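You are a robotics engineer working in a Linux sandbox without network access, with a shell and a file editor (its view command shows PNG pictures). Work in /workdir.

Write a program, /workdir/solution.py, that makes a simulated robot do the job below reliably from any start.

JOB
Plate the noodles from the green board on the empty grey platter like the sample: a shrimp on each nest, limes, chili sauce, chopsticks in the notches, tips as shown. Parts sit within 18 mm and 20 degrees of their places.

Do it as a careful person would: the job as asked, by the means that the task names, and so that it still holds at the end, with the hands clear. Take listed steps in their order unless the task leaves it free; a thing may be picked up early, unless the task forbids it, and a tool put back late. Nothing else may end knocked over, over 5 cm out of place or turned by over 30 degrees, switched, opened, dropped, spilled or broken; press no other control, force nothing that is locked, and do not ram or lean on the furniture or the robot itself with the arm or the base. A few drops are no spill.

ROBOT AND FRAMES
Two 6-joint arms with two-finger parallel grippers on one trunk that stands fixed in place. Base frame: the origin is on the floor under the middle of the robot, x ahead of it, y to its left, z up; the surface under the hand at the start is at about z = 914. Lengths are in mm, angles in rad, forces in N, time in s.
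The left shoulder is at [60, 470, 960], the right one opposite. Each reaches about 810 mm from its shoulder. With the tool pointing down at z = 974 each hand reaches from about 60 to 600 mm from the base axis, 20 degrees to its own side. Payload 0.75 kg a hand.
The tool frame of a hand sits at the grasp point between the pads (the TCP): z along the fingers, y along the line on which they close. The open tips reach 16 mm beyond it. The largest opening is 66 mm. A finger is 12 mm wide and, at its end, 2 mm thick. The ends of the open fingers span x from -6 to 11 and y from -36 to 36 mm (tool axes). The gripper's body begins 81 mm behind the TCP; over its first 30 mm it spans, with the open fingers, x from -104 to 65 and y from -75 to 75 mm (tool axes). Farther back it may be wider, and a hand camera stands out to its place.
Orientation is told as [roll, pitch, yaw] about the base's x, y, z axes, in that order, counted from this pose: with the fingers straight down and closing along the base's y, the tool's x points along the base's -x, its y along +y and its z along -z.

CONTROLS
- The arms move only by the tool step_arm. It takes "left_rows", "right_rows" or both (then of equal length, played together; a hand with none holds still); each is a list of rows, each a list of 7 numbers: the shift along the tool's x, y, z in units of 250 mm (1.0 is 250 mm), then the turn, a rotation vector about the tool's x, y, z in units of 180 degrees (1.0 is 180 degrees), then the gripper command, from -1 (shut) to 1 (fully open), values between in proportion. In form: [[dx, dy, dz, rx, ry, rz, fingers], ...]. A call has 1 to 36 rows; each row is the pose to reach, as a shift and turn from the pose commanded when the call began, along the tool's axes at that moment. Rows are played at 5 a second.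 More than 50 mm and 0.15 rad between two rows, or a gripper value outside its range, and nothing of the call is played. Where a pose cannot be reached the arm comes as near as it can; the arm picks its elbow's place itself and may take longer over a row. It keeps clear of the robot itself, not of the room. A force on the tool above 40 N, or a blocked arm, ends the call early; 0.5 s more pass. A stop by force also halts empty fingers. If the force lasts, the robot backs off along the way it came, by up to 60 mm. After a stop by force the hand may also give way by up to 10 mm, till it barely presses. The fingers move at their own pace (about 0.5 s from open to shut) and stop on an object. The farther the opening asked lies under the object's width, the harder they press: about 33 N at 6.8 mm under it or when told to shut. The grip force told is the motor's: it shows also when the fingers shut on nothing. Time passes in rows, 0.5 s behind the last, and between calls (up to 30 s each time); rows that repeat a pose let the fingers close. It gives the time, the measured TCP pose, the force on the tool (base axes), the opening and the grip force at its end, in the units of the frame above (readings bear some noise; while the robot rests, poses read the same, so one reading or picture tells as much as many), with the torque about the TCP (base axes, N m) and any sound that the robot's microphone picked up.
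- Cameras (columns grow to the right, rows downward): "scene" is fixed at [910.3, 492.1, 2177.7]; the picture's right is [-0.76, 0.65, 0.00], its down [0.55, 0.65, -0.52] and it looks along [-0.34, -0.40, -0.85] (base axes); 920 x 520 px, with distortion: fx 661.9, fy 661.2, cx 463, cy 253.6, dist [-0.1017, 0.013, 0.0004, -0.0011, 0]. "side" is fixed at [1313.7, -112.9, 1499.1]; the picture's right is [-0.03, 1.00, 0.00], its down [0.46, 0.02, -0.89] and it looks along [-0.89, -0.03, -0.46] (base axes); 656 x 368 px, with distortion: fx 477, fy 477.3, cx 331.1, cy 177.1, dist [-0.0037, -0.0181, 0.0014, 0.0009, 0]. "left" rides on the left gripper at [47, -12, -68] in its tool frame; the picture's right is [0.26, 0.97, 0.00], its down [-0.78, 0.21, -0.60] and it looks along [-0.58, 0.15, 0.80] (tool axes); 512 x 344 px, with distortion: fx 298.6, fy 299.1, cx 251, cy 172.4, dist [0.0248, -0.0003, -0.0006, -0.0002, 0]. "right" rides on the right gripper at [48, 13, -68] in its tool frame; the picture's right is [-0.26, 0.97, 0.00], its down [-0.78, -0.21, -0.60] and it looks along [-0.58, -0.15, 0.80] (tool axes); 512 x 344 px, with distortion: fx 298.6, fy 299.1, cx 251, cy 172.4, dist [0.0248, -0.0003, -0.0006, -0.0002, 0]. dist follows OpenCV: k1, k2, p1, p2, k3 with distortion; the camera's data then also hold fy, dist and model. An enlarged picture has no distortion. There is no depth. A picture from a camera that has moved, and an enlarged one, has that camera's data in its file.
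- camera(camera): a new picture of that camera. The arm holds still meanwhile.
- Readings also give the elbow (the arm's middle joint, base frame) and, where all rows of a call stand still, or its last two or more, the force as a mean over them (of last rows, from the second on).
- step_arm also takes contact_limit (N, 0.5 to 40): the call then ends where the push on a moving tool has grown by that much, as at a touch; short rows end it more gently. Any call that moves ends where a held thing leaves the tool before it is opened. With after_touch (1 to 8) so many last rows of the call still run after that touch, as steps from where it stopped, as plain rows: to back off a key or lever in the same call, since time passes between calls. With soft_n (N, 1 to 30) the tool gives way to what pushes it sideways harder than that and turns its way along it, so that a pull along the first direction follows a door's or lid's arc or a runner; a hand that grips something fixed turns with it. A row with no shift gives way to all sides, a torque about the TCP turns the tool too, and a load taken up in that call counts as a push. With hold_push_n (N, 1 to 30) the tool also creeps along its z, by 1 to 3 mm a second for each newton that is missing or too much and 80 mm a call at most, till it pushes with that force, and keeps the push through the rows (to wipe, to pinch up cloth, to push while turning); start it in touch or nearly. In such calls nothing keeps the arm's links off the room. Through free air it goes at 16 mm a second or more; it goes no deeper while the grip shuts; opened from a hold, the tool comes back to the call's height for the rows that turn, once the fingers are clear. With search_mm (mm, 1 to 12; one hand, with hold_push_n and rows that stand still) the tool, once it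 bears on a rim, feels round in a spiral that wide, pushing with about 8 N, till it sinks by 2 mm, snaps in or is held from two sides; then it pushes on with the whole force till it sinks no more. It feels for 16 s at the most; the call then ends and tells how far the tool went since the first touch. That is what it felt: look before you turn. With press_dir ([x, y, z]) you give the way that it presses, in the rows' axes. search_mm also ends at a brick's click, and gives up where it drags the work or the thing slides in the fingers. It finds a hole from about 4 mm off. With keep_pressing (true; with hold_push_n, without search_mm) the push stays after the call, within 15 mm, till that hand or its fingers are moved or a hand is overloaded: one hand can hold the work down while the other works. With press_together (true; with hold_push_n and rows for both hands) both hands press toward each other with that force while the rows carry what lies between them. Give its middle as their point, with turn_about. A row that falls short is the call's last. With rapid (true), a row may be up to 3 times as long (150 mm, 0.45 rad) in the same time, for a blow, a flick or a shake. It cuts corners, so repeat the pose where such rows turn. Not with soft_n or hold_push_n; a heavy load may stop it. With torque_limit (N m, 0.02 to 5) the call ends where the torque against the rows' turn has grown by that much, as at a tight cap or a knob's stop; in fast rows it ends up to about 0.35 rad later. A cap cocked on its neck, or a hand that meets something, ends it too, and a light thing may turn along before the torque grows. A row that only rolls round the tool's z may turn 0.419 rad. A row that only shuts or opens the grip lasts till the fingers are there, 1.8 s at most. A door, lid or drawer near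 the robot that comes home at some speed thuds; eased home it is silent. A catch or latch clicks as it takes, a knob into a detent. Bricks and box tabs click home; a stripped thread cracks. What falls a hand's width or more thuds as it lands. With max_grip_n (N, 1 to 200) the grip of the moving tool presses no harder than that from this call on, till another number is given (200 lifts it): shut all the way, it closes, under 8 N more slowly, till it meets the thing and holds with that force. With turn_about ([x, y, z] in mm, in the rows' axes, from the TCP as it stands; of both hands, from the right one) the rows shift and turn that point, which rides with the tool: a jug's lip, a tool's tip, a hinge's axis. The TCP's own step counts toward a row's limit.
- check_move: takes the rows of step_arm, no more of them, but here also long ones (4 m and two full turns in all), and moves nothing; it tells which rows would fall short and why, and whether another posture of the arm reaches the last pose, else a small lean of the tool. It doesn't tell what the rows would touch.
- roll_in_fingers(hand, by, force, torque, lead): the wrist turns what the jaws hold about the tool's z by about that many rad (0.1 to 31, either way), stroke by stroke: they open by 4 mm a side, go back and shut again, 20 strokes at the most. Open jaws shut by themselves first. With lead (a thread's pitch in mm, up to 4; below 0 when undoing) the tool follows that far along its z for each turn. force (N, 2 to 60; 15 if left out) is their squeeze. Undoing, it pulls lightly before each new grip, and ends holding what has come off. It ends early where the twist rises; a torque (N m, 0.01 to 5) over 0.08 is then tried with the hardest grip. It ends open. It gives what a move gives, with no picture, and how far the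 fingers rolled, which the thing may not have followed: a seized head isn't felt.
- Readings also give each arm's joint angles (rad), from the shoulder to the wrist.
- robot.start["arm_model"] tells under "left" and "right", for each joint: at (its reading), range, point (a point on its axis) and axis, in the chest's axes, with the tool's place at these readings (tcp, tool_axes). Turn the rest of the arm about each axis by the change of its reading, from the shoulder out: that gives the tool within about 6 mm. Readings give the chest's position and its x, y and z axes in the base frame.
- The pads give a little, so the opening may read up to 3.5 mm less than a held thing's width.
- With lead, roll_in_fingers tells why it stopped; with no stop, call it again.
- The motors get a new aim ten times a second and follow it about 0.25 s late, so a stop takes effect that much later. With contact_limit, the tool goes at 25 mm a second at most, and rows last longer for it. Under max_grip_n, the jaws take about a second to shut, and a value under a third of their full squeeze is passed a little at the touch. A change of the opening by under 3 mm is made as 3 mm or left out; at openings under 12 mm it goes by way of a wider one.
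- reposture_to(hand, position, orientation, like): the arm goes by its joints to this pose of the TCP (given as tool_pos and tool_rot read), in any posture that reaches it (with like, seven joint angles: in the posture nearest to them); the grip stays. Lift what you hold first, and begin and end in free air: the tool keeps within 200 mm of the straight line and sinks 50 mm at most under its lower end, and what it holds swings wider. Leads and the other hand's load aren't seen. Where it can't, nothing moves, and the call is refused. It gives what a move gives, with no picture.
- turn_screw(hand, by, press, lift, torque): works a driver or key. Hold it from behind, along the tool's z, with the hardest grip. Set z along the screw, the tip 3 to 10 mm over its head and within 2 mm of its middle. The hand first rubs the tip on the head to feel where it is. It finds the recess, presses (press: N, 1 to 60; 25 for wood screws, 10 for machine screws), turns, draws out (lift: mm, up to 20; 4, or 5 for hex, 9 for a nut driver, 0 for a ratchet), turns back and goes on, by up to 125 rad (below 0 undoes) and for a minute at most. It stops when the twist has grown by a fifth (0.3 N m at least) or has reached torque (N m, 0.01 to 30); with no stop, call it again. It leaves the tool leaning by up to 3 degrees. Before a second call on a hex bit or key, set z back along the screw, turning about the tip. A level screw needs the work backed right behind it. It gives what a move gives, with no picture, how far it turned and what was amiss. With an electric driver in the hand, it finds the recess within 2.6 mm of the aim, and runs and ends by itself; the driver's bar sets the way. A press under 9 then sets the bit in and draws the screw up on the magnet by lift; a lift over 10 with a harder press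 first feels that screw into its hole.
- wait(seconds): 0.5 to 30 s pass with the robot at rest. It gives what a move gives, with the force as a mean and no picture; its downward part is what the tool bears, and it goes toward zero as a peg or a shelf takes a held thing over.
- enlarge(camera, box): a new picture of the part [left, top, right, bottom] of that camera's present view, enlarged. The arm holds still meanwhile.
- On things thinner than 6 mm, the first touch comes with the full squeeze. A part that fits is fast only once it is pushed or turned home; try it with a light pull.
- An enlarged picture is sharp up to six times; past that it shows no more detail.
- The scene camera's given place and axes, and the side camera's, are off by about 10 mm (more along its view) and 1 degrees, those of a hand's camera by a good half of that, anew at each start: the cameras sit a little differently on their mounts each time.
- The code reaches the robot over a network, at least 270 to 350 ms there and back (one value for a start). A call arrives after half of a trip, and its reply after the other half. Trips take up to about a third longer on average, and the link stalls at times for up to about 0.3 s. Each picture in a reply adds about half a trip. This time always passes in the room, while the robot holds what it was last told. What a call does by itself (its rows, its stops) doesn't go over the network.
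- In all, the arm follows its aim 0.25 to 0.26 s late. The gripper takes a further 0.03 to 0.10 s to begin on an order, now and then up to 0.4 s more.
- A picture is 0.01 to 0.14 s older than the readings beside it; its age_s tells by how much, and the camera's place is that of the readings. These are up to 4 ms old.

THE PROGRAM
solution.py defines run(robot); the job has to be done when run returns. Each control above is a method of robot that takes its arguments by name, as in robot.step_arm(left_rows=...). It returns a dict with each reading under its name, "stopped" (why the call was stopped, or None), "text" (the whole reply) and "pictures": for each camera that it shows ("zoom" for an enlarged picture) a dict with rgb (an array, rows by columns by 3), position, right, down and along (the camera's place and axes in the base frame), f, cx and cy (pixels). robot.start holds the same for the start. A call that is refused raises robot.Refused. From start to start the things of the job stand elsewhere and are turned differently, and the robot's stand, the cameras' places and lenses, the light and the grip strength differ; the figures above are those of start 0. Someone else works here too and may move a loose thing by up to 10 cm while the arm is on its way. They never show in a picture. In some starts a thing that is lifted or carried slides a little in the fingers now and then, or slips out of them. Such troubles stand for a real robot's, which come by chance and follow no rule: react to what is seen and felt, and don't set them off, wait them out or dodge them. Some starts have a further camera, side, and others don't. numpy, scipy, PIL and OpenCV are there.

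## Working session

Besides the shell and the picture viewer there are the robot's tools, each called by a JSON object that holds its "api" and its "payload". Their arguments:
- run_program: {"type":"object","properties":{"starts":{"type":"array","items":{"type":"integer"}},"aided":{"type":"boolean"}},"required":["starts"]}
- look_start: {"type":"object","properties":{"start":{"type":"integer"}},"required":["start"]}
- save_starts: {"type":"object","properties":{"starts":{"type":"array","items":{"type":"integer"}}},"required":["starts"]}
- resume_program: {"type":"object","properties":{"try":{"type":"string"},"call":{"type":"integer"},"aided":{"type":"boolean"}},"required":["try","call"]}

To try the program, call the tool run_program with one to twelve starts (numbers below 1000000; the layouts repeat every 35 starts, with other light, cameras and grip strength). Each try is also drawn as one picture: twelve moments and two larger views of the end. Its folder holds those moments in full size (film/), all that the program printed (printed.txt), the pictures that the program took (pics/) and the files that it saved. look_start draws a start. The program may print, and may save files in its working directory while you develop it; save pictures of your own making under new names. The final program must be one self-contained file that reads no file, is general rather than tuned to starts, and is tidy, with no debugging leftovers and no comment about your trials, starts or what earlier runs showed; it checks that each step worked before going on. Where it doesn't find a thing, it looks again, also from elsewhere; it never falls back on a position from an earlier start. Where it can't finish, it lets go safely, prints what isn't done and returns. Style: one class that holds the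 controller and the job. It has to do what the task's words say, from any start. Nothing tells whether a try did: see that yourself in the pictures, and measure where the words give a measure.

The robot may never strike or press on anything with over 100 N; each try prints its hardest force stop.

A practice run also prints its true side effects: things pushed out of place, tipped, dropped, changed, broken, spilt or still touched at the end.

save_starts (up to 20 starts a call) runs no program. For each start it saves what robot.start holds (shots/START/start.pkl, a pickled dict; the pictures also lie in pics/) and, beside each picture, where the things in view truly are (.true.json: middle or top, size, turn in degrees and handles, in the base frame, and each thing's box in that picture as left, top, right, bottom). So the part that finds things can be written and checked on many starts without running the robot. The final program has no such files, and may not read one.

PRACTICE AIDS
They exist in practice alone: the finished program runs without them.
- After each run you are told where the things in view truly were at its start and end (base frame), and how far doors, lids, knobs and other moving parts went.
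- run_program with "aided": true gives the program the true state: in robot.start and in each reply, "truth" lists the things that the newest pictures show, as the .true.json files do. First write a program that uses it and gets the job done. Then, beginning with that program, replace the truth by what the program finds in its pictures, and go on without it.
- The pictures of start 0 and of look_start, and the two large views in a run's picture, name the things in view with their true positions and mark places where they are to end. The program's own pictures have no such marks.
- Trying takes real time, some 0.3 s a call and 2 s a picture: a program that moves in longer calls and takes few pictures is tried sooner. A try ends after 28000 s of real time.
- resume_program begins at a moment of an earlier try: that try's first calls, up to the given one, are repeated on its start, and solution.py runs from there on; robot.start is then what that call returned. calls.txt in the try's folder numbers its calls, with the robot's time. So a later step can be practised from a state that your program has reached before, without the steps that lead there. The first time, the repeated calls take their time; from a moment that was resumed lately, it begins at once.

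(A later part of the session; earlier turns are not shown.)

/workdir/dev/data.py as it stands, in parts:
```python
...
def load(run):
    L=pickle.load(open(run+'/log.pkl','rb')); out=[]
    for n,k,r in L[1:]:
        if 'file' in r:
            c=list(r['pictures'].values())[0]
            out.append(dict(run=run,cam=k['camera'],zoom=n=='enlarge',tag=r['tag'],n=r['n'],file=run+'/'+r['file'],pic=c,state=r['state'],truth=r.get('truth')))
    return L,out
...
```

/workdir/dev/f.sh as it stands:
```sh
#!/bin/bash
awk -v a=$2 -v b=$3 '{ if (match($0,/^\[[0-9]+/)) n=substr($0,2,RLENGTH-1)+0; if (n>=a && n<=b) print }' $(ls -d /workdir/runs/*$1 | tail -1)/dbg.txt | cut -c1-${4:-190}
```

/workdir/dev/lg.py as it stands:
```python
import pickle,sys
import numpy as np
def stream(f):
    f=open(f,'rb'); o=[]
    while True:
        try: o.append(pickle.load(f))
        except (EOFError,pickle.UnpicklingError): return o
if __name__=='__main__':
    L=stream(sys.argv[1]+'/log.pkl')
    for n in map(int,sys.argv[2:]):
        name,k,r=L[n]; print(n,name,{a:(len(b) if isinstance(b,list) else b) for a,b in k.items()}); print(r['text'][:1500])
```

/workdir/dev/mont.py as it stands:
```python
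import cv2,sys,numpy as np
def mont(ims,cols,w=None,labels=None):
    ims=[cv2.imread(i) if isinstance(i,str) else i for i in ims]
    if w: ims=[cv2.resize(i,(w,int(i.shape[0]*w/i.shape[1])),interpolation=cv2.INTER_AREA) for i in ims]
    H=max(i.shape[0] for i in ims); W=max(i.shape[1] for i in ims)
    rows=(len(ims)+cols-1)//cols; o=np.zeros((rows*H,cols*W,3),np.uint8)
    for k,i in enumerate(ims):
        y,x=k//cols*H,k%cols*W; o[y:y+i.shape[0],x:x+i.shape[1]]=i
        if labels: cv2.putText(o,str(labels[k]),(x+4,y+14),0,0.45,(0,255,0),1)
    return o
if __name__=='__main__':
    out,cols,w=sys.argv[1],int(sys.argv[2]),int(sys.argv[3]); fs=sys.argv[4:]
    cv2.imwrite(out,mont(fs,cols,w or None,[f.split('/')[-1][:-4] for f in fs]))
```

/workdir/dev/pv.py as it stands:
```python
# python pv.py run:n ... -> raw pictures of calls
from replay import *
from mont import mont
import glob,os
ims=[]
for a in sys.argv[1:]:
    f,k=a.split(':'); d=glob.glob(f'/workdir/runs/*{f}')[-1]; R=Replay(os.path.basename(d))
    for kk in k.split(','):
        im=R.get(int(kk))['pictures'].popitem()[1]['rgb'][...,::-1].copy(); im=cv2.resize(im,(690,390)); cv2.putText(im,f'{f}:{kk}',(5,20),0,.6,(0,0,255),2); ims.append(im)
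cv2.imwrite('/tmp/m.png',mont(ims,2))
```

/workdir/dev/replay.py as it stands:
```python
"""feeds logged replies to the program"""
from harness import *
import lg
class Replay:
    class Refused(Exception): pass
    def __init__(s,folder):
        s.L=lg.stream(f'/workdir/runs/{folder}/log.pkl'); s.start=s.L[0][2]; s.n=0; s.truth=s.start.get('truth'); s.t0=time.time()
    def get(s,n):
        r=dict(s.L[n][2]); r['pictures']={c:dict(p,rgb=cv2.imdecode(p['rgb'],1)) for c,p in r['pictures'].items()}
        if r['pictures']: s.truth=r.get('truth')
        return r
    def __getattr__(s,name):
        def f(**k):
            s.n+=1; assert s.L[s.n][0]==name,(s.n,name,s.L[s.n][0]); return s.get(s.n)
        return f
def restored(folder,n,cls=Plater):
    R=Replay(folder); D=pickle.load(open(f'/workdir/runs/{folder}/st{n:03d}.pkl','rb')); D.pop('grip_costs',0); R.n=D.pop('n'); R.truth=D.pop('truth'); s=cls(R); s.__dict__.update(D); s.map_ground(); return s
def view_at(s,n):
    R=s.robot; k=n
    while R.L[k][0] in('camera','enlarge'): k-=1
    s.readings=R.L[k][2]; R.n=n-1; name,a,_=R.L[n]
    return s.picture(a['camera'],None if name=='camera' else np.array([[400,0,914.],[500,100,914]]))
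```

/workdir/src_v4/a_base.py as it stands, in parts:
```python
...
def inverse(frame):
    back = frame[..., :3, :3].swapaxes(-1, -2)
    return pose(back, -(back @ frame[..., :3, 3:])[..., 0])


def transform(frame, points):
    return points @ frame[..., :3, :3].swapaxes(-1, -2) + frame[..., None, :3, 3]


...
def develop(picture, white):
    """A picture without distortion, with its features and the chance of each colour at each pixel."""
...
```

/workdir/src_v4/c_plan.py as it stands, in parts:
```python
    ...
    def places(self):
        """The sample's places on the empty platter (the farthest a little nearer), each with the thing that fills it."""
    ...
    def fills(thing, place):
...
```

View /tmp/m.png

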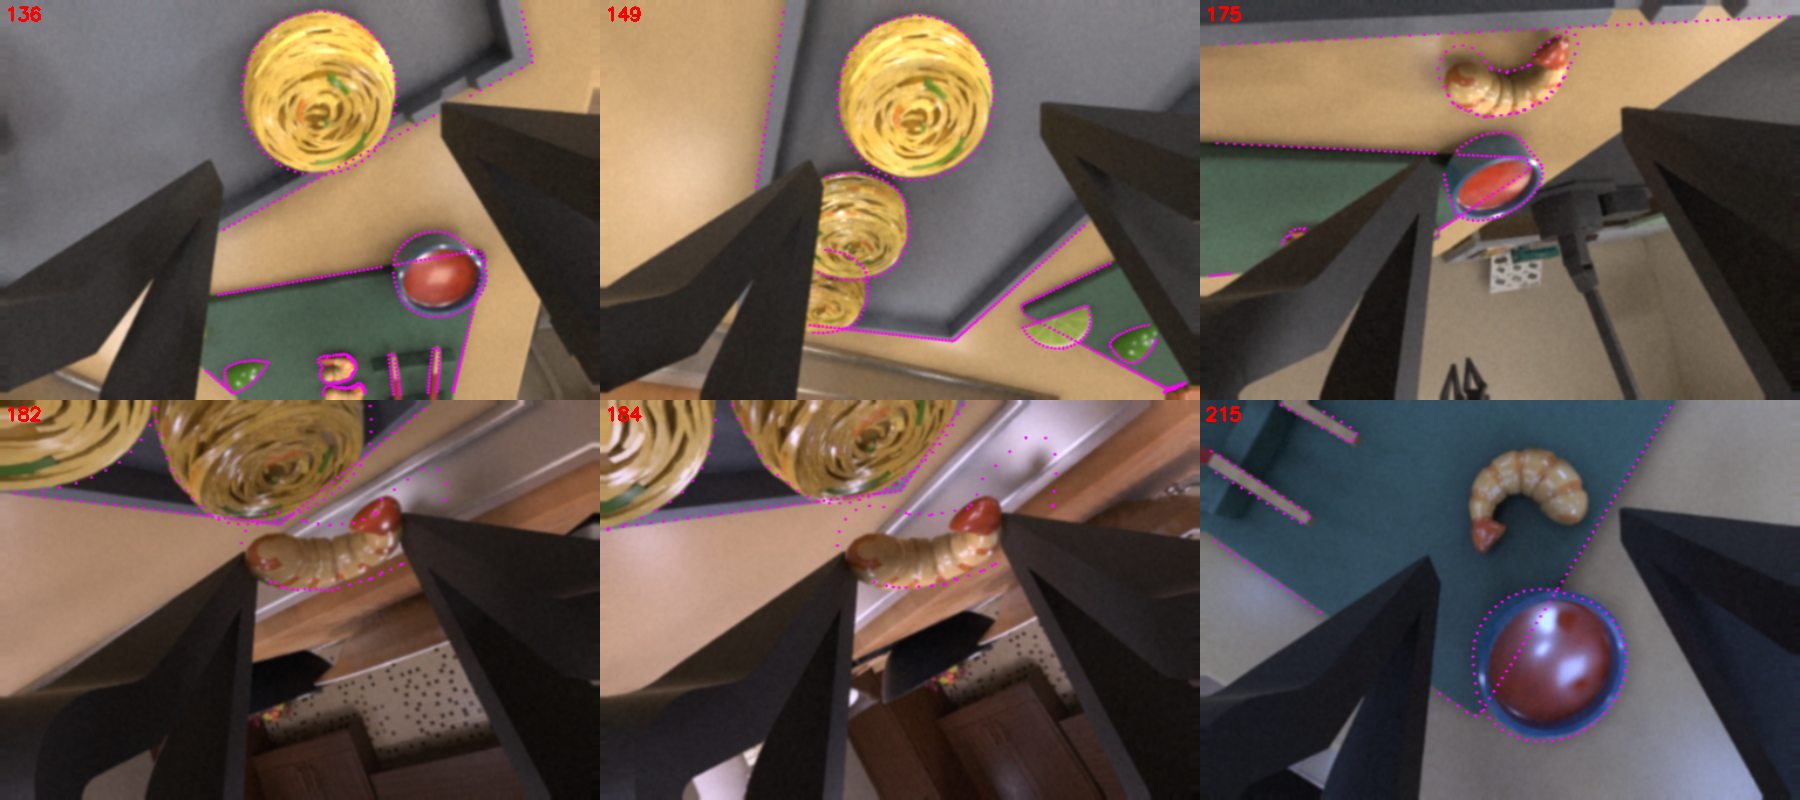

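```bash
cd /workdir/dev; export OMP_NUM_THREADS=1; cat > wb.py <<'E'
from replay import *
import glob,os
np.set_printoptions(precision=2)
for f in sys.argv[1:]:
    d=os.path.basename(sorted(glob.glob(f'/workdir/runs/*{f}'))[-1]); R=Replay(d); n0=min(int(x[-7:-4]) for x in glob.glob(f'/workdir/runs/{d}/st*.pkl'))
    W=pickle.load(open(f'/workdir/runs/{d}/st{n0:03d}.pkl','rb'))['white']; o={c:[] for c in W}
    for n,(name,k,r) in enumerate(R.L[:330]):
        if name in('camera','enlarge') and (k['camera']!='scene' or n%4==0):
            p=R.get(n)['pictures'].popitem()[1]; c=k['camera']; v=develop(p,W[c]); o[c].append([n,*v.white,np.degrees(np.arccos(-v.told[2,2]))])
    for c in o:
        a=np.array(o[c]); print(f,c,'median',np.median(a[:,1:4],0),'mad',np.median(np.abs(a[:,1:4]-np.median(a[:,1:4],0)),0),'range',a[:,1:4].min(0),a[:,1:4].max(0))
        if c=='right' and os.environ.get('V'): print(a)
E
V=1 python wb.py 286 | head -50;  python wb.py 311 298 306
```

```text
286 scene median [0.19 0.32 4.89] mad [0.   0.   0.02] range [0.18 0.32 4.87] [0.2  0.33 4.99]
286 left median [0.19 0.35 4.98] mad [0.01 0.   0.04] range [0.16 0.34 4.86] [0.2  0.36 5.1 ]
286 right median [0.18 0.32 4.8 ] mad [0.   0.   0.07] range [0.13 0.28 4.68] [0.19 0.41 5.15]
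[[ 23.     0.17   0.31   4.97  33.71]
 [ 25.     0.17   0.31   4.9   36.66]
 [ 27.     0.17   0.31   4.9   53.61]
 [ 29.     0.18   0.32   4.77  36.89]
 [ 31.     0.17   0.31   4.91  45.43]
 [ 33.     0.17   0.31   4.88  32.24]
 [ 35.     0.18   0.32   4.82  60.29]
 [ 61.     0.18   0.34   4.76  76.35]
 [ 68.     0.18   0.31   4.7   74.88]
 [ 75.     0.18   0.32   4.83  75.72]
 [ 99.     0.18   0.31   4.7   59.91]
 [106.     0.17   0.31   4.74  60.31]
 [111.     0.17   0.31   4.86  59.67]
 [136.     0.18   0.32   4.75  43.73]
 [144.     0.17   0.31   4.73  45.03]
 [149.     0.17   0.31   4.8   45.32]
 [175.     0.19   0.34   4.68  72.45]
 [182.     0.13   0.41   5.14  81.87]
 [184.     0.14   0.34   5.08  82.54]
 [190.     0.16   0.28   5.15  78.99]
 [215.     0.18   0.32   4.73   8.88]
 [222.     0.18   0.32   4.75   8.99]
 [229.     0.18   0.32   4.83  85.7 ]
 [236.     0.18   0.32   4.86  78.19]
 [243.     0.18   0.32   4.71   8.84]
 [250.     0.18   0.32   4.79  85.94]
 [257.     0.18   0.32   4.73   9.32]
 [264.     0.18   0.32   4.84  77.98]
 [271.     0.18   0.32   4.72   9.26]
 [297.     0.17   0.32   4.8   78.16]
 [304.     0.18   0.32   4.71   8.7 ]
 [311.     0.18   0.32   4.97  85.76]
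 [313.     0.18   0.34   4.78  77.94]
 [327.     0.18   0.33   4.8   77.03]]
311 scene median [0.22 0.34 5.2 ] mad [0.   0.01 0.02] range [0.21 0.32 5.09] [0.24 0.35 5.22]
311 left median [0.24 0.36 5.05] mad [0.   0.   0.04] range [0.22 0.35 4.9 ] [0.26 0.38 5.16]
311 right median [0.23 0.35 5.11] mad [0.   0.   0.03] range [0.23 0.34 4.98] [0.24 0.36 5.25]
298 scene median [0.26 0.39 4.96] mad [0.   0.01 0.06] range [0.25 0.37 4.89] [0.26 0.4  5.13]
298 left median [0.25 0.39 5.06] mad [0.   0.01 0.06] range [0.23 0.37 4.92] [0.26 0.4  5.18]
298 right median [0.18 0.34 5.15] mad [0.   0.   0.04] range [0.17 0.33 4.86] [0.19 0.36 5.26]
306 scene median [0.22 0.36 5.04] mad [0.   0.   0.04] range [0.22 0.35 4.99] [0.24 0.36 5.08]
306 left median [0.22 0.4  5.07] mad [0.01 0.   0.05] range [0.2  0.38 4.9 ] [0.24 0.42 5.3 ]
306 right median [0.2  0.38 5.18] mad [0.   0.   0.05] range [0.19 0.36 4.81] [0.21 0.4  5.3 ]
```

```bash
cd /workdir/dev; export OMP_NUM_THREADS=1; ./f.sh 311 153 202 | grep -v "  move \|see scene\|PLACES\|fingers" | cut -c1-150; python pv.py 311:153,155,161,166 298:199,204 306:175,180 2>&1 | tail -1; ./f.sh 298 191 212 | grep -v "  move \|see scene\|PLACES\|fingers"| cut -c1-150;  ./f.sh 306 173 222 | grep -v "  move \|see scene\|PLACES\|fingers"| cut -c1-150
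```

```text
[153 425s] MOVE shrimp left relay cost 3.0 [468.7 307.7 931.6] lean 0 -> [360.  -30.  921.6] err [-1.4  2.8  0.6] yaw 1 tilt 0/0
[153 425s]   grip w44.0 tilt 8 at [469.6 309.  942.9]
[155 442s]   see left b10 
        LOST shrimp [468.7 307.6 931.6] m-0.67 err [26.6 90.7  0.6] yaw 17 tilt 0/0
[155 442s] PICK FAILED
        NEW shrimp [ 415.8 -394.2  926.4] m0.62 e0.45 err [ -35.8 -561.3   -4.6] yaw -68 tilt 54/0
[159 452s] MOVE shrimp right shove cost 9.3 [ 515.1 -394.1  925.2] lean 46 -> [ 534.9 -331.2  932.5] err [  63.5 -561.    -5.8] yaw -62 tilt 46/0
[161 471s]   see right  
        LOST shrimp [ 515.1 -394.1  925.2] m-0.31 err [  63.5 -561.    -5.8] yaw -62 tilt 46/0
        NEW shrimp [ 537.4 -394.1  924.4] m0.70 e0.51 err [  85.8 -561.    -6.6] yaw -60 tilt 45/0
[164 477s] MOVE shrimp right final cost 2.3 [ 537.4 -394.1  924.4] lean 45 -> [ 369.8 -250.   957.6] err [  85.8 -560.9   -6.6] yaw -60 tilt 45/0
[164 477s]   grip w43.0 tilt 21 at [ 538.3 -399.3  936.3]
[166 495s]   see right  
        LOST shrimp [ 537.4 -394.1  924.4] m-0.11 err [  85.8 -560.9   -6.6] yaw -60 tilt 45/0
[166 495s] PICK FAILED
        upd shrimp [ 469.  -395.4  925.3] by 4.2/1 m0.68 e0.54 err [  17.3 -562.4   -5.7] yaw -61 tilt 46/0
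        upd shrimp [ 419.5 -395.4  925.8] by 3.9/5 m0.56 e0.48 err [ -32.2 -562.6   -5.2] yaw -63 tilt 51/0
        NEW shrimp [ 550.2 -394.4  924.2] m0.69 e0.46 err [  98.5 -561.2   -6.8] yaw -63 tilt 41/0
[169 501s] MOVE shrimp right final cost 2.3 [ 550.2 -394.3  924.2] lean 41 -> [ 369.8 -249.9  957.6] err [  98.5 -561.2   -6.8] yaw -63 tilt 41/0
[169 501s]   grip w43.0 tilt 17 at [ 550.3 -393.3  938.1]
[171 519s]   see right p9 b8 
        LOST shrimp [ 550.  -394.1  924.2] m-0.61 err [  98.6 -561.3   -6.8] yaw -63 tilt 41/0
[171 519s] PICK FAILED
        NEW shrimp [ 546.6 -393.4  924.5] m0.71 e0.46 err [  95.  -560.7   -6.5] yaw -58 tilt 43/0
[175 530s] MOVE shrimp right final cost 2.8 [ 546.7 -393.3  924.5] lean 43 -> [ 369.7 -249.7  957.6] err [  95.  -560.7   -6.5] yaw -58 tilt 43/0
[175 530s]   grip w43.0 tilt 35 at [ 547.7 -399.6  934.1]
[178 553s] PICK FAILED
[181 558s] MOVE shrimp right final cost 3.0 [ 546.8 -393.3  924.5] lean 45 -> [ 369.8 -249.6  957.6] err [  95.  -560.7   -6.5] yaw -58 tilt 45/0
[181 558s]   grip w43.0 tilt 29 at [ 546.4 -394.4  938. ]
[183 576s]   see right p9 b8 
        LOST shrimp [ 546.5 -393.1  924.5] m-0.25 err [  95.  -560.7   -6.5] yaw -58 tilt 45/0
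[183 576s] PICK FAILED
        NEW shrimp [ 529.5 -393.5  924.5] m0.70 e0.51 err [  77.9 -561.1   -6.5] yaw -59 tilt 43/0
[187 586s] MOVE shrimp right final cost 4.2 [ 529.6 -393.4  924.5] lean 43 -> [ 369.7 -249.3  957.6] err [  77.9 -561.1   -6.5] yaw -59 tilt 43/0
[187 586s]   grip w43.0 tilt 19 at [ 529.  -393.1  938.5]
[189 606s]   see right p9 b9 
        upd shrimp [ 507.  -414.2  925. ] by 30.6/0 m0.52 e0.20 err [  55.5 -582.    -6. ] yaw -59 tilt 43/0
[189 606s]   grip w43.0 tilt 19 at [ 506.4 -413.9  938.9]
[191 610s]   see right p9 b8 
        upd shrimp [ 512.  -413.1  933.1] by 9.7/47 m0.68 e0.20 err [  60.7 -581.     2.1] yaw -85 tilt 65/0
[191 610s]   grip w43.0 tilt 44 at [ 515.3 -423.3  942.6]
[195 629s] PICK FAILED
        upd shrimp [ 483.2 -394.1  925.3] by 14.3/1 m0.71 e0.56 err [  31.6 -562.    -5.7] yaw -62 tilt 45/0
        upd shrimp [ 516.6 -388.2  927.6] by 25.8/32 m0.68 e0.38 err [  65.1 -556.1   -3.4] yaw -62 tilt 61/0
[198 635s] MOVE shrimp right final cost 3.3 [ 419.5 -394.6  925.8] lean 46 -> [ 369.6 -249.2  957.6] err [ -32.2 -562.6   -5.2] yaw -62 tilt 46/0
[198 635s]   grip w43.0 tilt 23 at [ 420.8 -400.   937.6]
[200 651s]   see right  
        LOST shrimp [ 419.5 -394.6  925.8] m-0.22 err [ -32.2 -562.6   -5.2] yaw -62 tilt 46/0
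[200 651s] PICK FAILED
        upd shrimp [ 463.4 -394.8  925.2] by 19.9/1 m0.66 e0.55 err [  11.7 -562.7   -5.8] yaw -61 tilt 46/0
[191 546s] MOVE shrimp right final cost 3.4 [ 448.  -257.3  927.7] lean 41 -> [352.3  -4.8 957.6] err [ -33.9 -189.1  -29.3] yaw -31 tilt 41/0
[191 546s]   grip w43.0 tilt 48 at [ 450.6 -260.8  939.4]
[194 566s] PICK FAILED
[197 573s] MOVE shrimp right relay cost 4.4 [ 448.  -257.5  927.7] lean 41 -> [ 360.  -105.   927.6] err [ -33.9 -189.2  -29.3] yaw -32 tilt 41/0
[197 573s]   grip w43.0 tilt 27 at [ 451.9 -257.8  940.8]
[199 588s]   see right p9 b8 
        LOST shrimp [ 448.5 -258.2  927.7] m-0.58 err [ -34.1 -189.4  -29.3] yaw -32 tilt 41/0
[199 588s] PICK FAILED
        NEW shrimp [ 446.3 -254.8  930.5] m0.77 e0.54 err [ -36.4 -186.   -26.5] yaw -47 tilt 42/0
[202 595s] MOVE shrimp right final cost 4.5 [ 446.3 -254.7  930.5] lean 42 -> [352.8  -5.7 957.6] err [ -36.3 -185.9  -26.5] yaw -47 tilt 42/0
[202 595s]   grip w43.0 tilt 39 at [ 447.2 -261.6  939.9]
[204 616s]   see right p9 
        LOST shrimp [ 446.4 -254.9  930.5] m-0.49 err [ -36.3 -186.   -26.5] yaw -47 tilt 42/0
[204 616s] PICK FAILED
        NEW shrimp [ 423.  -258.7  924.6] m0.76 e0.54 err [ -59.8 -189.8  -32.4] yaw -11 tilt 38/0
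[207 623s] MOVE shrimp right final cost 3.1 [ 423.  -258.6  924.6] lean 38 -> [352.6  -5.9 957.6] err [ -59.8 -189.7  -32.4] yaw -11 tilt 38/0
[207 623s]   grip w43.0 tilt 38 at [ 423.4 -264.3  933.3]
[209 638s]   see right  
        LOST shrimp [ 423.  -258.6  924.6] m-0.37 err [ -59.8 -189.7  -32.4] yaw -11 tilt 38/0
[209 638s] PICK FAILED
        NEW shrimp [450.8 324.  931.6] m0.96 e0.96 err [-1.5  0.9  0.6] yaw -1 tilt 0/0
[212 645s] MOVE shrimp left final cost 0.1 [450.8 324.  931.6] lean 0 -> [352.6  -5.9 957.6] err [-1.5  0.9  0.6] yaw -1 tilt 0/0
[212 645s]   grip w44.0 tilt 8 at [450.5 325.5 942.9]
[173 454s] MOVE shrimp right final cost 10.5 [392.  -30.5 927.6] lean 0 -> [614.2 -58.4 957.6] err [-0.   0.5  0.6] yaw 1 tilt 0/0
[173 454s]   grip w43.0 tilt 32 at [393.2 -33.9 938. ]
[175 468s]   see right p8 
        LOST shrimp [392.2 -30.5 927.6] m0.46 err [-0.   0.5  0.6] yaw 1 tilt 0/0
[175 468s] PICK FAILED
        NEW shrimp [392.2 -29.8 927.6] m0.88 e0.91 err [0.  1.1 0.6] yaw 1 tilt 0/0
[178 476s] MOVE shrimp right final cost 11.5 [392.2 -29.8 927.6] lean 0 -> [614.4 -58.4 957.6] err [0.  1.2 0.6] yaw 1 tilt 0/0
[178 476s]   grip w43.0 tilt 32 at [393.4 -33.2 938. ]
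[180 492s]   see right p8 
        LOST shrimp [392.3 -29.8 927.6] m0.27 err [0.  1.2 0.6] yaw 1 tilt 0/0
[180 492s] PICK FAILED
        NEW shrimp [392.2 -30.  927.6] m0.88 e0.92 err [-0.   1.   0.6] yaw 1 tilt 0/0
[183 500s] MOVE shrimp right final cost 11.9 [392.2 -30.  927.6] lean 0 -> [614.5 -58.5 957.6] err [-0.   1.   0.6] yaw 1 tilt 0/0
[183 500s]   grip w43.0 tilt 40 at [391.6 -30.3 940.6]
[185 516s]   see right p8 b9 
        upd shrimp [391.4 -30.8 927.6] by 1.5/0 m0.70 e0.42 err [-1.  -0.   0.6] yaw 1 tilt 0/0
[185 516s]   grip w43.0 tilt 40 at [390.8 -31.1 940.6]
[192 532s]   held shrimp shift(tool) [ 0.4 -0.   0.4] turn [-0.5  3.  -0.1] m0.53 e0.49 err [ 3.1 -1.8  0.7] yaw 1 tilt 21/21
[192 532s]   see right p9 
[199 542s]   see right p9 
        LOST shrimp [614.9 -57.8 957.6] m0.33 err [ 3.4 -4.8  0.6] yaw -2 tilt 0/0
        NEW shrimp [614.2 -54.  957.6] m0.89 e0.65 err [ 2.8 -1.   0.6] yaw 1 tilt 0/0
[202 551s] MOVE shrimp left final cost 6.2 [602.7 161.4 924. ] lean 0 -> [551.  -74.5 957.6] err [3.2 1.5 3. ] yaw 3 tilt 0/0
[202 551s]   grip w44.0 tilt 48 at [599.2 165.8 934.9]
[204 566s]   see left p9 b9 
        upd shrimp [599.  162.6 921.6] by 4.2/16 m0.81 e0.63 err [-0.2  2.6  0.6] yaw -13 tilt 0/0
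[204 566s]   grip w43.0 tilt 48 at [598.5 163.7 934. ]
[211 582s]   held shrimp shift(tool) [-0.5 -2.1  0.4] turn [-0.  -0.1  0. ] m0.37 e0.22 err [-2.8  0.4 -0.1] yaw -13 tilt 11/11
[211 582s]   see left p8 
[218 591s]   see left p9 
        LOST shrimp [549.8 -76.1 957.6] m0.38 err [-2.7  2.1  0.6] yaw -12 tilt 0/0
        NEW shrimp [554.9 -78.2 957.6] m0.88 e0.80 err [ 2.5 -0.1  0.6] yaw -2 tilt 0/0
[222 602s] MOVE shrimp left relay cost 5.5 [505.1 524.8 926.5] lean 23 -> [390.  -30.  927.6] err [-1.6  1.2 -0.5] yaw 0 tilt 23/22
[222 602s]   grip w43.0 tilt 16 at [504.  528.5 939.6]
```

```bash
cd /workdir/dev; export OMP_NUM_THREADS=1; grep -n "see scene" ../runs/025_start311/dbg.txt | sed -n '/\[15[3-9]/p'; EV=1 python sh.py shrimp 311:158 311:159 298:190 2>&1 | cut -c1-170
```

```text
189:[153 425s]   see scene p10 b10 
198:[158 452s]   see scene p10 b10 
200:[159 452s]   see scene p10 b10 
311:158 [ 547.1 -395.1  923.8] lean 39 v1.00 m0.69 e0.36 s-0.00 True err [  95.4 -561.9   -7.2] yaw -59 tilt 39/0
311:158 [ 506.3 -394.8  924.8] lean 45 v0.92 m0.69 e0.58 s0.28 True err [  54.6 -561.7   -6.2] yaw -61 tilt 45/0
311:158 [ 587.9 -401.6  921.6] lean 0 v0.93 m0.47 e0.12 s-0.32 False err [ 136.3 -568.4   -9.4] yaw -110 tilt 0/0
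311:158 [ 461.3 -390.3  926.6] lean 57 v0.98 m0.69 e0.46 s0.16 True err [   9.7 -557.3   -4.4] yaw -77 tilt 57/0
   old [ 515.1 -394.1  925.1] v0.68 m0.67 e0.56 s0.22 err [  63.5 -561.    -5.9] yaw -62 tilt 47/0
   old [ 464.2 -396.1  924.5] v0.00 m0.73 e0.80 s0.00 err [  12.6 -563.1   -6.5] yaw -61 tilt 45/0
   old [ 416.1 -394.4  926.6] v0.90 m0.59 e0.48 s0.15 err [ -35.5 -561.6   -4.4] yaw -68 tilt 53/0
311:159 [441.5 219.  931.6] lean 0 v1.00 m0.89 e0.97 s0.93 True err [-0.5  1.9  0.6] yaw -1 tilt 0/0
311:159 [580.1 223.6 928.6] lean 10 v1.00 m0.99 e0.80 s0.83 True err [ 0.1  0.9 -2.4] yaw -3 tilt 10/48
311:159 [451.4 168.  931.6] lean 0 v1.00 m0.94 e0.97 s0.90 True err [-1.5  1.   0.6] yaw 0 tilt 0/0
298:190 [418.8 -34.1 957.6] lean 0 v1.00 m0.94 e0.74 s0.72 True err [1.2 2.1 0.6] yaw -1 tilt 0/0
298:190 [416.5 -36.8 957.6] lean 0 v0.31 m-0.25 e0.09 s-0.35 False err [-1.1 -0.6  0.6] yaw -145 tilt 0/0
298:190 [484.6 -67.  957.6] lean 0 v1.00 m0.81 e0.75 s0.61 True err [2.1 1.3 0.6] yaw -3 tilt 0/0
298:190 [481.4 -72.8 956.2] lean 13 v0.16 m-0.17 e0.58 s-0.19 False err [-1.1 -4.5 -0.8] yaw -6 tilt 13/0
298:190 [ 417.2 -263.7  921.6] lean 0 v1.00 m0.54 e0.12 s-0.27 False err [ -64.6 -195.6  -35.4] yaw -10 tilt 0/0
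   old [ 447.8 -257.1  927.5] v1.00 m0.77 e0.58 s0.45 err [ -34.  -188.9  -29.5] yaw -32 tilt 41/0
   old [481.8 -66.3 957.6] v0.01 m-0.67 e0.07 s-0.02 err [-0.7  2.   0.6] yaw -1 tilt 0/0
   old [417.4 -35.2 957.6] v0.00 m1.67 e0.00 s0.00 err [-0.2  0.9  0.6] yaw 0 tilt 0/0
```

View /tmp/m.png

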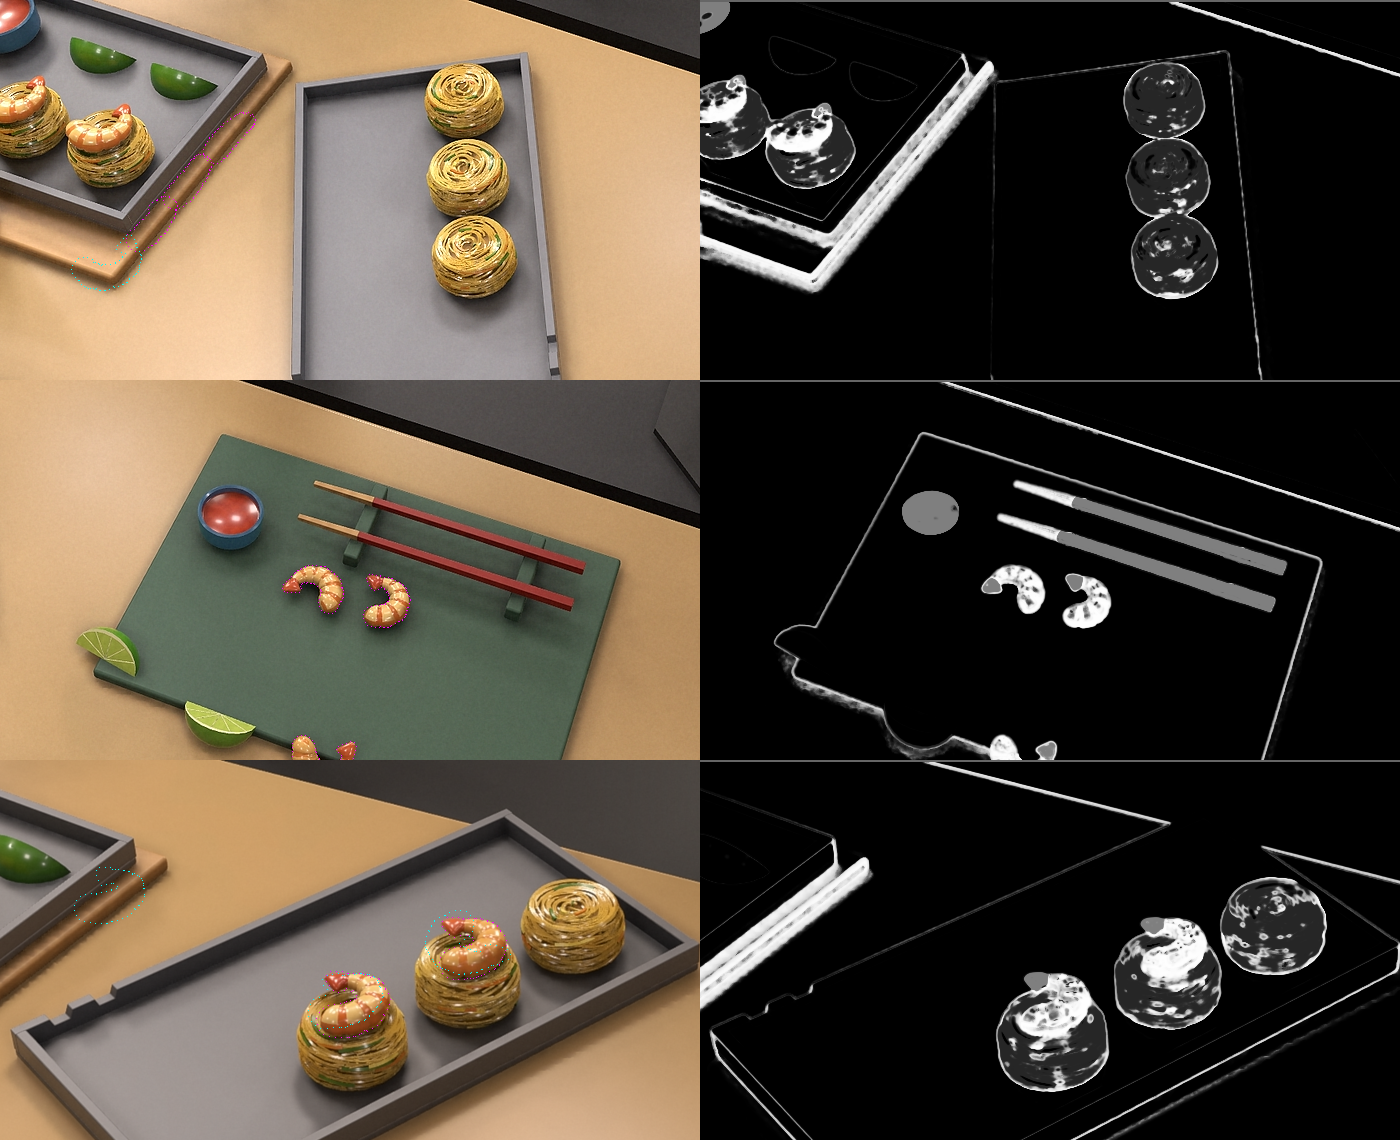

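```bash
cd /workdir/dev; ./f.sh 296 172 192 | grep -v "see scene\|PLACES" | cut -c1-160; ./f.sh 311 571 620 | grep -v "  move \|fingers" | cut -c1-150
```

```text
[172 440s] MOVE shrimp right final cost 11.2 [405.1  75.2 921.6] lean 0 -> [638.5 -78.1 957.6] err [1.3 1.4 0.6] yaw 0 tilt 0/0
[172 440s]   grip w43.0 tilt 40 at [404.7  75.8 934.6]
[174 458s]    move r 36 to [378.4  59.4 971.3] err [-1.7  1.9  0.1] 0.1 up -0.6 w 55.1 0.1   
[175 458s]   see right p8 b9 
        upd shrimp [402.   73.1 921.6] by 3.6/9 m0.81 e0.46 err [-1.8 -0.2  0.6] yaw -8 tilt 0/0
[175 458s]   grip w43.0 tilt 40 at [401.7  73.7 934.6]
[176 460s]    move r 8 to [380.4  64.5 962.1] err [ 2.1 -1.1  0.5] 0.3 up -0.7 w 55.1 0.1   
[177 463s]    move r 6 to [401.7  73.7 934.6] err [ 1.8 -0.6  0.5] 0.2 up 0.3 w 55.1 0.0   
[178 464s]    move r 6 to [401.7  73.7 934.6] err [0.9 0.  1.1] 0.3 up -0.3 w 55.1 0.1   
[179 466s]    fingers 0.0 -> 41.7 6.4 
[180 468s]    move r 3 to [401.   74.3 943.5] err [-0.3 -0.6 -0.1] 0.3 up -1.3 w 41.7 5.1   
[181 469s]    fingers 0.0 -> 41.7 5.2 
[182 474s]    move r 24 to [634.9 -80.9 988.9] err [ 1.3 -2.3 -1.6] 0.7 up -0.1 w 41.7 5.6   
[183 474s]   held shrimp shift(tool) [ 0.   0.  -0.2] turn [-3.2  2.4 -3.3] m0.57 e0.28 err [-2.6 -0.2  0.3] yaw -4 tilt 21/22
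[183 474s]   see right p8 
[184 476s]    move r 6 to [635.4 -82.2 980.9] err [-0.7 -0.  -3.7] 0.4 up -1.1 w 41.7 5.5   
[185 477s]    move r 6 to [635.4 -82.2 980.9] err [-0.1  0.4 -0.8] 0.3 up -0.0 w 41.7 5.0   
[186 478s]    move r 3 to [635.4 -82.2 973.9] err [-1.   0.1  0.4] 0.4 up -0.3 w 41.7 5.6   
[187 480s]    fingers 52.7 -> 52.5 0.0 
[188 482s]    move r 10 to [ 594.3  -78.6 1002.9] err [-1.3  0.1 -2.1] 0.5 up -0.4 w 52.5 0.1   
[189 482s]   see right p10 
        upd shrimp [638.  -76.3 957.6] by 3.0/0 m0.56 e0.55 err [-4.2  0.1  0.6] yaw -8 tilt 0/0
[190 490s]    move r 42 to [ 250. -700. 1140.] err [-2.7  1.2  1.8] 0.1 up -1.6 w 52.5 0.0   
        upd shrimp [644.4 -76.6 957.6] by 6.5/8 m0.80 e0.85 err [ 2.3 -0.3  0.6] yaw -1 tilt 0/0
[192 490s] MOVE shrimp left relay cost 7.6 [466.9 251.9 931.6] lean 0 -> [405.   45.  921.6] err [-0.3  2.7  0.6] yaw 0 tilt 0/0
[192 490s]   grip w44.0 tilt 0 at [467.8 252.  942. ]
[571 1714s]   see scene p10 b10 
[571 1714s] PLACES xxx-xxxxx-x missing [] real 2071s
[571 1714s] MOVE shrimp left relay cost 4.1 [581.9 225.  929.6] lean 0 -> [360.    0.  921.6] err [ 2.   2.5 -0.4] yaw -1 tilt 0/41
[571 1714s]   grip w44.0 tilt 8 at [586.1 223.4 942.4]
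[573 1729s]   see left b9 
        upd shrimp [578.4 222.8 929.4] by 4.0/40 m0.98 e0.57 err [-1.2  0.2 -0.6] yaw -9 tilt 38/41
[573 1729s]   grip w44.0 tilt 15 at [584.7 222.4 939.2]
[575 1733s]   see left b10 
        upd shrimp [578.8 223.8 929.4] by 1.1/0 m1.03 e0.59 err [-0.7  1.2 -0.6] yaw -9 tilt 38/41
[575 1733s]   grip w44.0 tilt 15 at [585.2 223.4 939.3]
[583 1750s]   held shrimp shift(tool) [-1.  -4.3  1.2] turn [ 0.  -0.   0.2] m0.86 e0.33 err [-2.4  0.6 -2.3] yaw -13 tilt 0/4
[583 1750s]   see left p1 b10 WRONG
[590 1759s]   see left p2 b10 WRONG
        upd shrimp [362.4   5.8 921.6] by 5.1/0 m0.90 e0.49 err [0.3 3.9 0.6] yaw -13 tilt 0/0
[592 1767s]   see scene p10 b10 
        upd shrimp [363.7   1.2 921.6] by 4.7/17 m0.86 e0.57 err [ 1.7 -0.7  0.6] yaw 4 tilt 0/0
[593 1767s]   see scene p10 b10 
[593 1767s] PLACES xxx-xxxxx-x missing [] real 2123s
[593 1767s] MOVE shrimp right final cost 0.2 [363.7   1.1 921.6] lean 0 -> [ 490.6 -166.3  957.6] err [ 1.7 -0.8  0.6] yaw 2 tilt 0/0
[593 1767s]   grip w44.0 tilt 8 at [363.2  -0.4 932.9]
[595 1782s]   see right b10 
        upd shrimp [362.7  -0.3 921.6] by 1.1/0 m0.84 e0.64 err [ 1.3 -1.8  0.6] yaw 2 tilt 0/0
[595 1782s]   grip w44.0 tilt 8 at [362.1  -1.8 932.9]
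[605 1805s]   held shrimp shift(tool) [0.1 0.  0. ] turn [-0.  -0.   0.7] m0.68 e0.69 err [ 1.  -2.3 -1.2] yaw 1 tilt 0/1
[605 1805s]   see right p9 
[610 1812s]   see right p10 
        upd shrimp [ 489.5 -164.6  957.6] by 2.0/0 m0.69 e0.79 err [-1.2 -1.2  0.6] yaw 1 tilt 0/0
[612 1820s]   see scene p10 b10 
[613 1820s]   see scene p10 b10 
[613 1820s] PLACES xxxxxxxxx-x missing [] real 2183s
[614 1820s]   see scene p10 b10 
[615 1820s]   see scene p10 b10 
[615 1820s] PLACES xxxxxxxxx-x missing [] real 2194s
[616 1820s]   see scene p10 b10 
[617 1820s]   see scene p10 b10 
[617 1820s] PLACES xxxxxxxxx-x missing [] real 2206s
[618 1820s]   see scene p10 b10 
[619 1820s]   see scene p10 b10 
[619 1820s] PLACES xxxxxxxxx-x missing [] real 2216s
END ['stick']
```

```bash
cd /workdir/dev; export OMP_NUM_THREADS=1; ./f.sh 311 457 571 | grep "stick\|PLACES" | cut -c1-150; cat > t2.py <<'E'
from replay import *
s=restored('025_start311',619,Dbg)
for p in s.places():
    if p.kind=='stick':
        for t in s.things:
            if t.kind=='stick':
                o=inverse(p.pose)@t.pose; print(o[:3,3],transform(o,np.outer((-1,1),82*Y)).ravel(),s.fills(t,p))
E
python t2.py
```

```text
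[457 1409s] PLACES xxx--xxxx-- missing [] real 1745s
[457 1409s] MOVE stick left relay cost 5.0 [359.8 242.1 942. ] lean 0 -> [315.   0. 918.] err [ 0.2  1.5 -0. ] yaw 0 tilt 0/0
        upd stick [359.3 242.6 942. ] by 0.4/0 m0.64 e0.99 err [0.  1.9 0. ] yaw -0 tilt 0/0
[467 1439s]   held stick shift(tool) [0. 0. 0.] turn [0. 0. 0.] m0.64 e0.99 err [-0.1  2.2 -0.9] yaw -0 tilt 0/0
        upd stick [314.1   1.6 918. ] by 0.6/0 m0.83 e0.42 err [0.5 1.  0. ] yaw -0 tilt 0/0
[475 1454s] PLACES xxx--xxxx-- missing [] real 1793s
[475 1454s] MOVE stick right final cost 1.7 [314.2   1.4 918. ] lean 0 -> [ 598.6 -140.   931. ] err [0.6 0.8 0. ] yaw -0 tilt 0/0
        upd stick [313.8   1.7 918. ] by 0.7/0 m0.92 e0.57 err [-0.   1.2  0. ] yaw -0 tilt 0/0
[485 1487s]   held stick shift(tool) [0. 0. 0.] turn [0. 0. 0.] m0.92 e0.57 err [ 2.9 -3.5 -2.1] yaw -0 tilt 20/20
        upd stick [ 597.7 -141.3  931. ] by 1.6/0 m0.93 e0.72 err [ 3.1 -4.8 -0. ] yaw -0 tilt 0/0
[493 1502s] PLACES xxx--xxxx-x missing [] real 1842s
[493 1502s] MOVE stick left relay cost 4.6 [395.6 243.6 942. ] lean 0 -> [315.   0. 918.] err [0.2 1.2 0. ] yaw 0 tilt 0/0
        upd stick [395.4 244.8 942. ] by 1.2/0 m0.78 e0.99 err [-0.   2.4 -0. ] yaw 0 tilt 0/0
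[503 1529s]   held stick shift(tool) [0. 0. 0.] turn [0. 0. 0.] m0.78 e0.99 err [-0.1  2.8 -1. ] yaw -0 tilt 0/0
        upd stick [314.1   1.  918. ] by 1.0/0 m0.82 e0.49 err [-0.4  2.3  0. ] yaw -0 tilt 0/0
[511 1545s] PLACES xxx--xxxx-x missing [] real 1881s
[511 1545s] MOVE stick right final cost 1.3 [314.2   0.9 918. ] lean 0 -> [ 577.  -154.9  931. ] err [-0.4  2.3 -0. ] yaw -0 tilt 0/0
        upd stick [313.9  -0.1 918. ] by 0.9/0 m0.94 e0.77 err [-0.9  1.5  0. ] yaw -0 tilt 0/0
[522 1577s]   held stick shift(tool) [0. 0. 0.] turn [0. 0. 0.] m0.94 e0.77 err [ 2.8 -3.5 -1.8] yaw -0 tilt 20/20
        upd stick [ 576.7 -154.8  931. ] by 0.7/0 m0.93 e0.74 err [ 2.  -4.2  0. ] yaw 0 tilt 0/0
        upd stick [ 577.7 -148.4  936. ] by 8.2/0 m0.90 e0.93 err [3.  2.2 5. ] yaw -0 tilt 0/0
[531 1593s] PLACES xxx--xxxx-x missing [] real 1930s
[536 1613s] PLACES xxx--xxxx-x missing [] real 1966s
[553 1669s] PLACES xxx--xxxx-x missing [] real 2017s
        upd stick [ 596.5 -136.8  931. ] by 4.9/0 m0.93 e0.93 err [ 1.1 -0.4  0. ] yaw -1 tilt 0/0
[571 1714s] PLACES xxx-xxxxx-x missing [] real 2071s
[25.8  4.6  0. ] [ 26.  -77.4   0.   25.6  86.6   0. ] False
[4.4 5.4 5. ] [  3.6 -76.6   5.    5.3  87.4   5. ] False
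[-0.2  4.6  0. ] [  0.  -77.4   0.   -0.4  86.6   0. ] True
[-21.6   5.4   5. ] [-22.4 -76.6   5.  -20.7  87.4   5. ] False
```

```bash
cd /workdir/dev; export OMP_NUM_THREADS=1; cat bm.py | head -50; cat k1.py
```

```text
# perception benchmark on logged runs: python bm.py <mode> <kind> <run prefix> ; mode: lean | all
from replay import *
import re,glob,os
from multiprocessing import Pool
def truth_of(s,kind): return [x for x in s.robot.truth or [] if NAME.get(x['name'])==kind]
def err(s,t,x):
    G=s.gauge(); p=transform(G,t.pose[None,:3,3])[0]; P=G@t.pose; flip=x['tilt']>=75 and t.kind=='lime'
    if flip or (t.kind=='lime' and lean(P)>1.3):
        F=pose(position=-np.array([0,12.3,10.4]))@pose(about(np.array([0,np.cos(np.pi/6),.5]),np.pi))@pose(position=np.array([0,12.3,10.4]))
        P=min((P,P@F),key=lambda P:abs(np.degrees(lean(P))-x['tilt']))
    dy=0 if KINDS[t.kind].round else np.degrees(wrapped(np.arctan2(P[1,0],P[0,0])-np.radians(x['yaw'])))
    dt=np.degrees(lean(P))-x['tilt']
    if t.kind=='stick' and x['tilt']>45: dt=0; dy=np.nan
    return np.array([*(P[:3,3]-x['centre']),dy,dt])
def job(a):
    d,mode,kind=a; f=os.path.basename(d); T=open(d+'/dbg.txt').read(); out=[]; R=Replay(f); seen=set()
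    for b in re.split(r'\n(?=\[\d+ \d+s\] MOVE )',T)[1:]:
        h=b.split('\n')[0].split(); n=int(h[0][1:]); D=pickle.load(open(f'{d}/st{n:03d}.pkl','rb')); D.pop('n'); D.pop('truth')
        def fresh():
            R.truth=None; s=Dbg(R); s.__dict__.update(pickle.loads(pickle.dumps(D))); s.map_ground(); s.rng=np.random.default_rng(int(os.environ.get('SEED',0))); return s
        hand=re.search(r'\[(\d+) \d+s\]   see (left|right)',b); views=[n-1,n]+([int(hand[1])] if hand and h[3]==kind else [])
        for k in views:
            if R.L[k][0] not in('camera','enlarge'): continue
            X=[x for x in R.L[k][2].get('truth') or [] if NAME.get(x['name'])==kind]; cam=R.L[k][1]['camera']
            X=[x for x in X if (mode=='all' or 5<x['tilt']<110) and (cam,tuple(x['centre'])) not in seen]
            if not X: continue
            s=fresh(); v=view_at(s,k)
            if s.fit_trays([v],(4,3,2,1.5)) and cam=='scene': continue
            t0=time.time(); s.tt={x['name']:np.array(x['centre'],float) for x in R.start['truth']+R.truth}
            if f[-3:]=='236' and k>512: continue
            if cam=='scene':
                X=[x for x in X if (lambda p:(p>40).all() and (p<np.array(v.hidden.shape[::-1])-40).all())(project(v,transform(inverse(v.pose)@inverse(s.gauge()),np.array([x['centre']],float)))[0])]
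                if not X: continue
                s.things=[t for t in s.things if t.kind!=kind]; s.missing=lambda s=s:[kind]*(sum(t.kind==kind for t in s.things)<KINDS[kind].count); s.detect(v); C=[t for t in s.things if t.kind==kind]
            else:
                p=np.array(re.search(r'\[ *([-\d.]+) +([-\d.]+) +([-\d.]+) *\] lean',b).groups(),float); t=min((t for t in s.things if t.kind==kind),key=lambda t:np.linalg.norm(t.pose[:3,3]-p))
                X=[x for x in X if np.linalg.norm(err(s,t,x)[:3])<20]
                s.track(v,t,True); C=[t]*s.knows(t)
            for x in X:
                seen.add((cam,tuple(x['centre']))); t=min(C,key=lambda t:np.linalg.norm(err(s,t,x)[:3]),default=None); e=err(s,t,x) if t else np.full(5,99.)
                out.append((f[-3:],k,cam[0],x['tilt'],e,getattr(t,'match',0),getattr(t,'edge',0),time.time()-t0))
    return out
if __name__=='__main__':
    mode,kind=sys.argv[1:3]; ds=sorted(sum([glob.glob(f'/workdir/runs/{a}*') for a in sys.argv[3:]],[]))
    O=sum(Pool(2).map(job,[(d,mode,kind) for d in ds],1),[])
    bad=lambda o: np.linalg.norm(o[4][:3])>3.5 or abs(o[4][3])>8 or abs(o[4][4])>7
    for o in O:
        if bad(o) and not os.environ.get('Q'): print(*o[:5],f'm{o[5]:.2f} e{o[6]:.2f}')
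    for c in('s','lr'):
        Q=[o for o in O if o[2] in c]; E=np.array([o[4] for o in Q])
# kinematic dry run of the planner on the true layouts
import sys,time,pickle,json; t0=time.time()
from sol import *
np.set_printoptions(linewidth=220,suppress=True,precision=1)
NAME={'noodle nest':'nest','jumbo shrimp':'shrimp','lime wedge':'lime','chili sauce dish':'dish','red chopstick':'stick'}
def layout(s):
    P=Plater(Record(start=pickle.load(open(f'/workdir/shots/{s}/start.pkl','rb')))); T={}
    for c in('scene','side','left','right'):
        try: L=json.load(open(f'/workdir/shots/{s}/pics/000_{c}.true.json'))['things']
        except FileNotFoundError: continue
        for t in L: T[t['name'],tuple(t['centre'])]=t
    T=list(T.values())
    for n,k in(('oblong platter','platter'),('garnish board','board')):
        t=[t for t in T if t['name']==n][0]; P.state[SLOT[k]]=*t['centre'][:2],np.radians(t['yaw'])
    P.front_edge=(1e-4,-.02,min(P.state[SLOT['board']][0]-190,305)); P.map_ground()
    for t in T:
        if t['name'] in NAME:
            k=NAME[t['name']]; sh=KINDS[k].shape; tilt=t['tilt'] if t['tilt']<90 else abs(t['tilt']-120); R=about(Z,np.radians(t['yaw']+180*(t['tilt']>=90)))
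            az=np.linspace(0,2*np.pi,72); C=pose(turn(np.radians(tilt)*np.c_[np.cos(az),np.sin(az),0*az])@R,t['centre']); C=lowered(sh,C,P.ground)
            P.things.append(Record(kind=k,pose=C[C[:,2,3].argmin()]))
    return P
if __name__=='__main__':
 print('import',time.time()-t0,{k:len(g.costs) for k,g in GRIPS.items()})
 for s in map(int,sys.argv[1:]):
    try: P=layout(s)
    except IndexError: print(s,'no truth'); continue
    t0=time.time(); o=[]
    for r in range(30):
        pl=P.places()
        if all(p.thing for p in pl): break
        m=P.next_move(pl)
        if not m: o.append('STUCK '+str([p.kind for p in pl if not p.thing])); break
        if m.path is not None:
            th=m.thing; d=(m.path[-1]-m.path[0])[:3,3]*(1,1,0); d*=1-7/np.linalg.norm(d); th.pose=levelled(KINDS[th.kind].shape,shifted(th.pose,d),P.ground); o.append(f'{th.kind[:2]}{m.hand[0].upper()}~{m.cost:.0f}{d[:2].round()}t{180-np.degrees(lean(m.path[0])):.0f}'); continue
        g=P.choose_grip(m); th=m.thing; G=inverse(th.pose)@g.tool; tools=m.goal@LEEWAY[th.kind].poses@G
        c=P.strain(m.hand,tools,g.opening,g.width,P.obstacles([t for t in P.things if t is not th]))+LEEWAY[th.kind].costs
        o+=bool(th.kind in('lime',) or m.cost>5.5)*[f"{th.kind[:2]}{m.hand[0].upper()}{'' if m.final else '>'}{m.cost:.0f}[{180-np.degrees(lean(g.tool)):.0f},{180-np.degrees(lean(tools[c.argmin()])):.0f}{'' if th.kind not in('shrimp','lime') else ',w%.0f'%g.width}]"]; th.pose=m.goal
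    print(s,len(P.things),r,f'{time.time()-t0:.0f}s',' '.join(o),flush=True)
```

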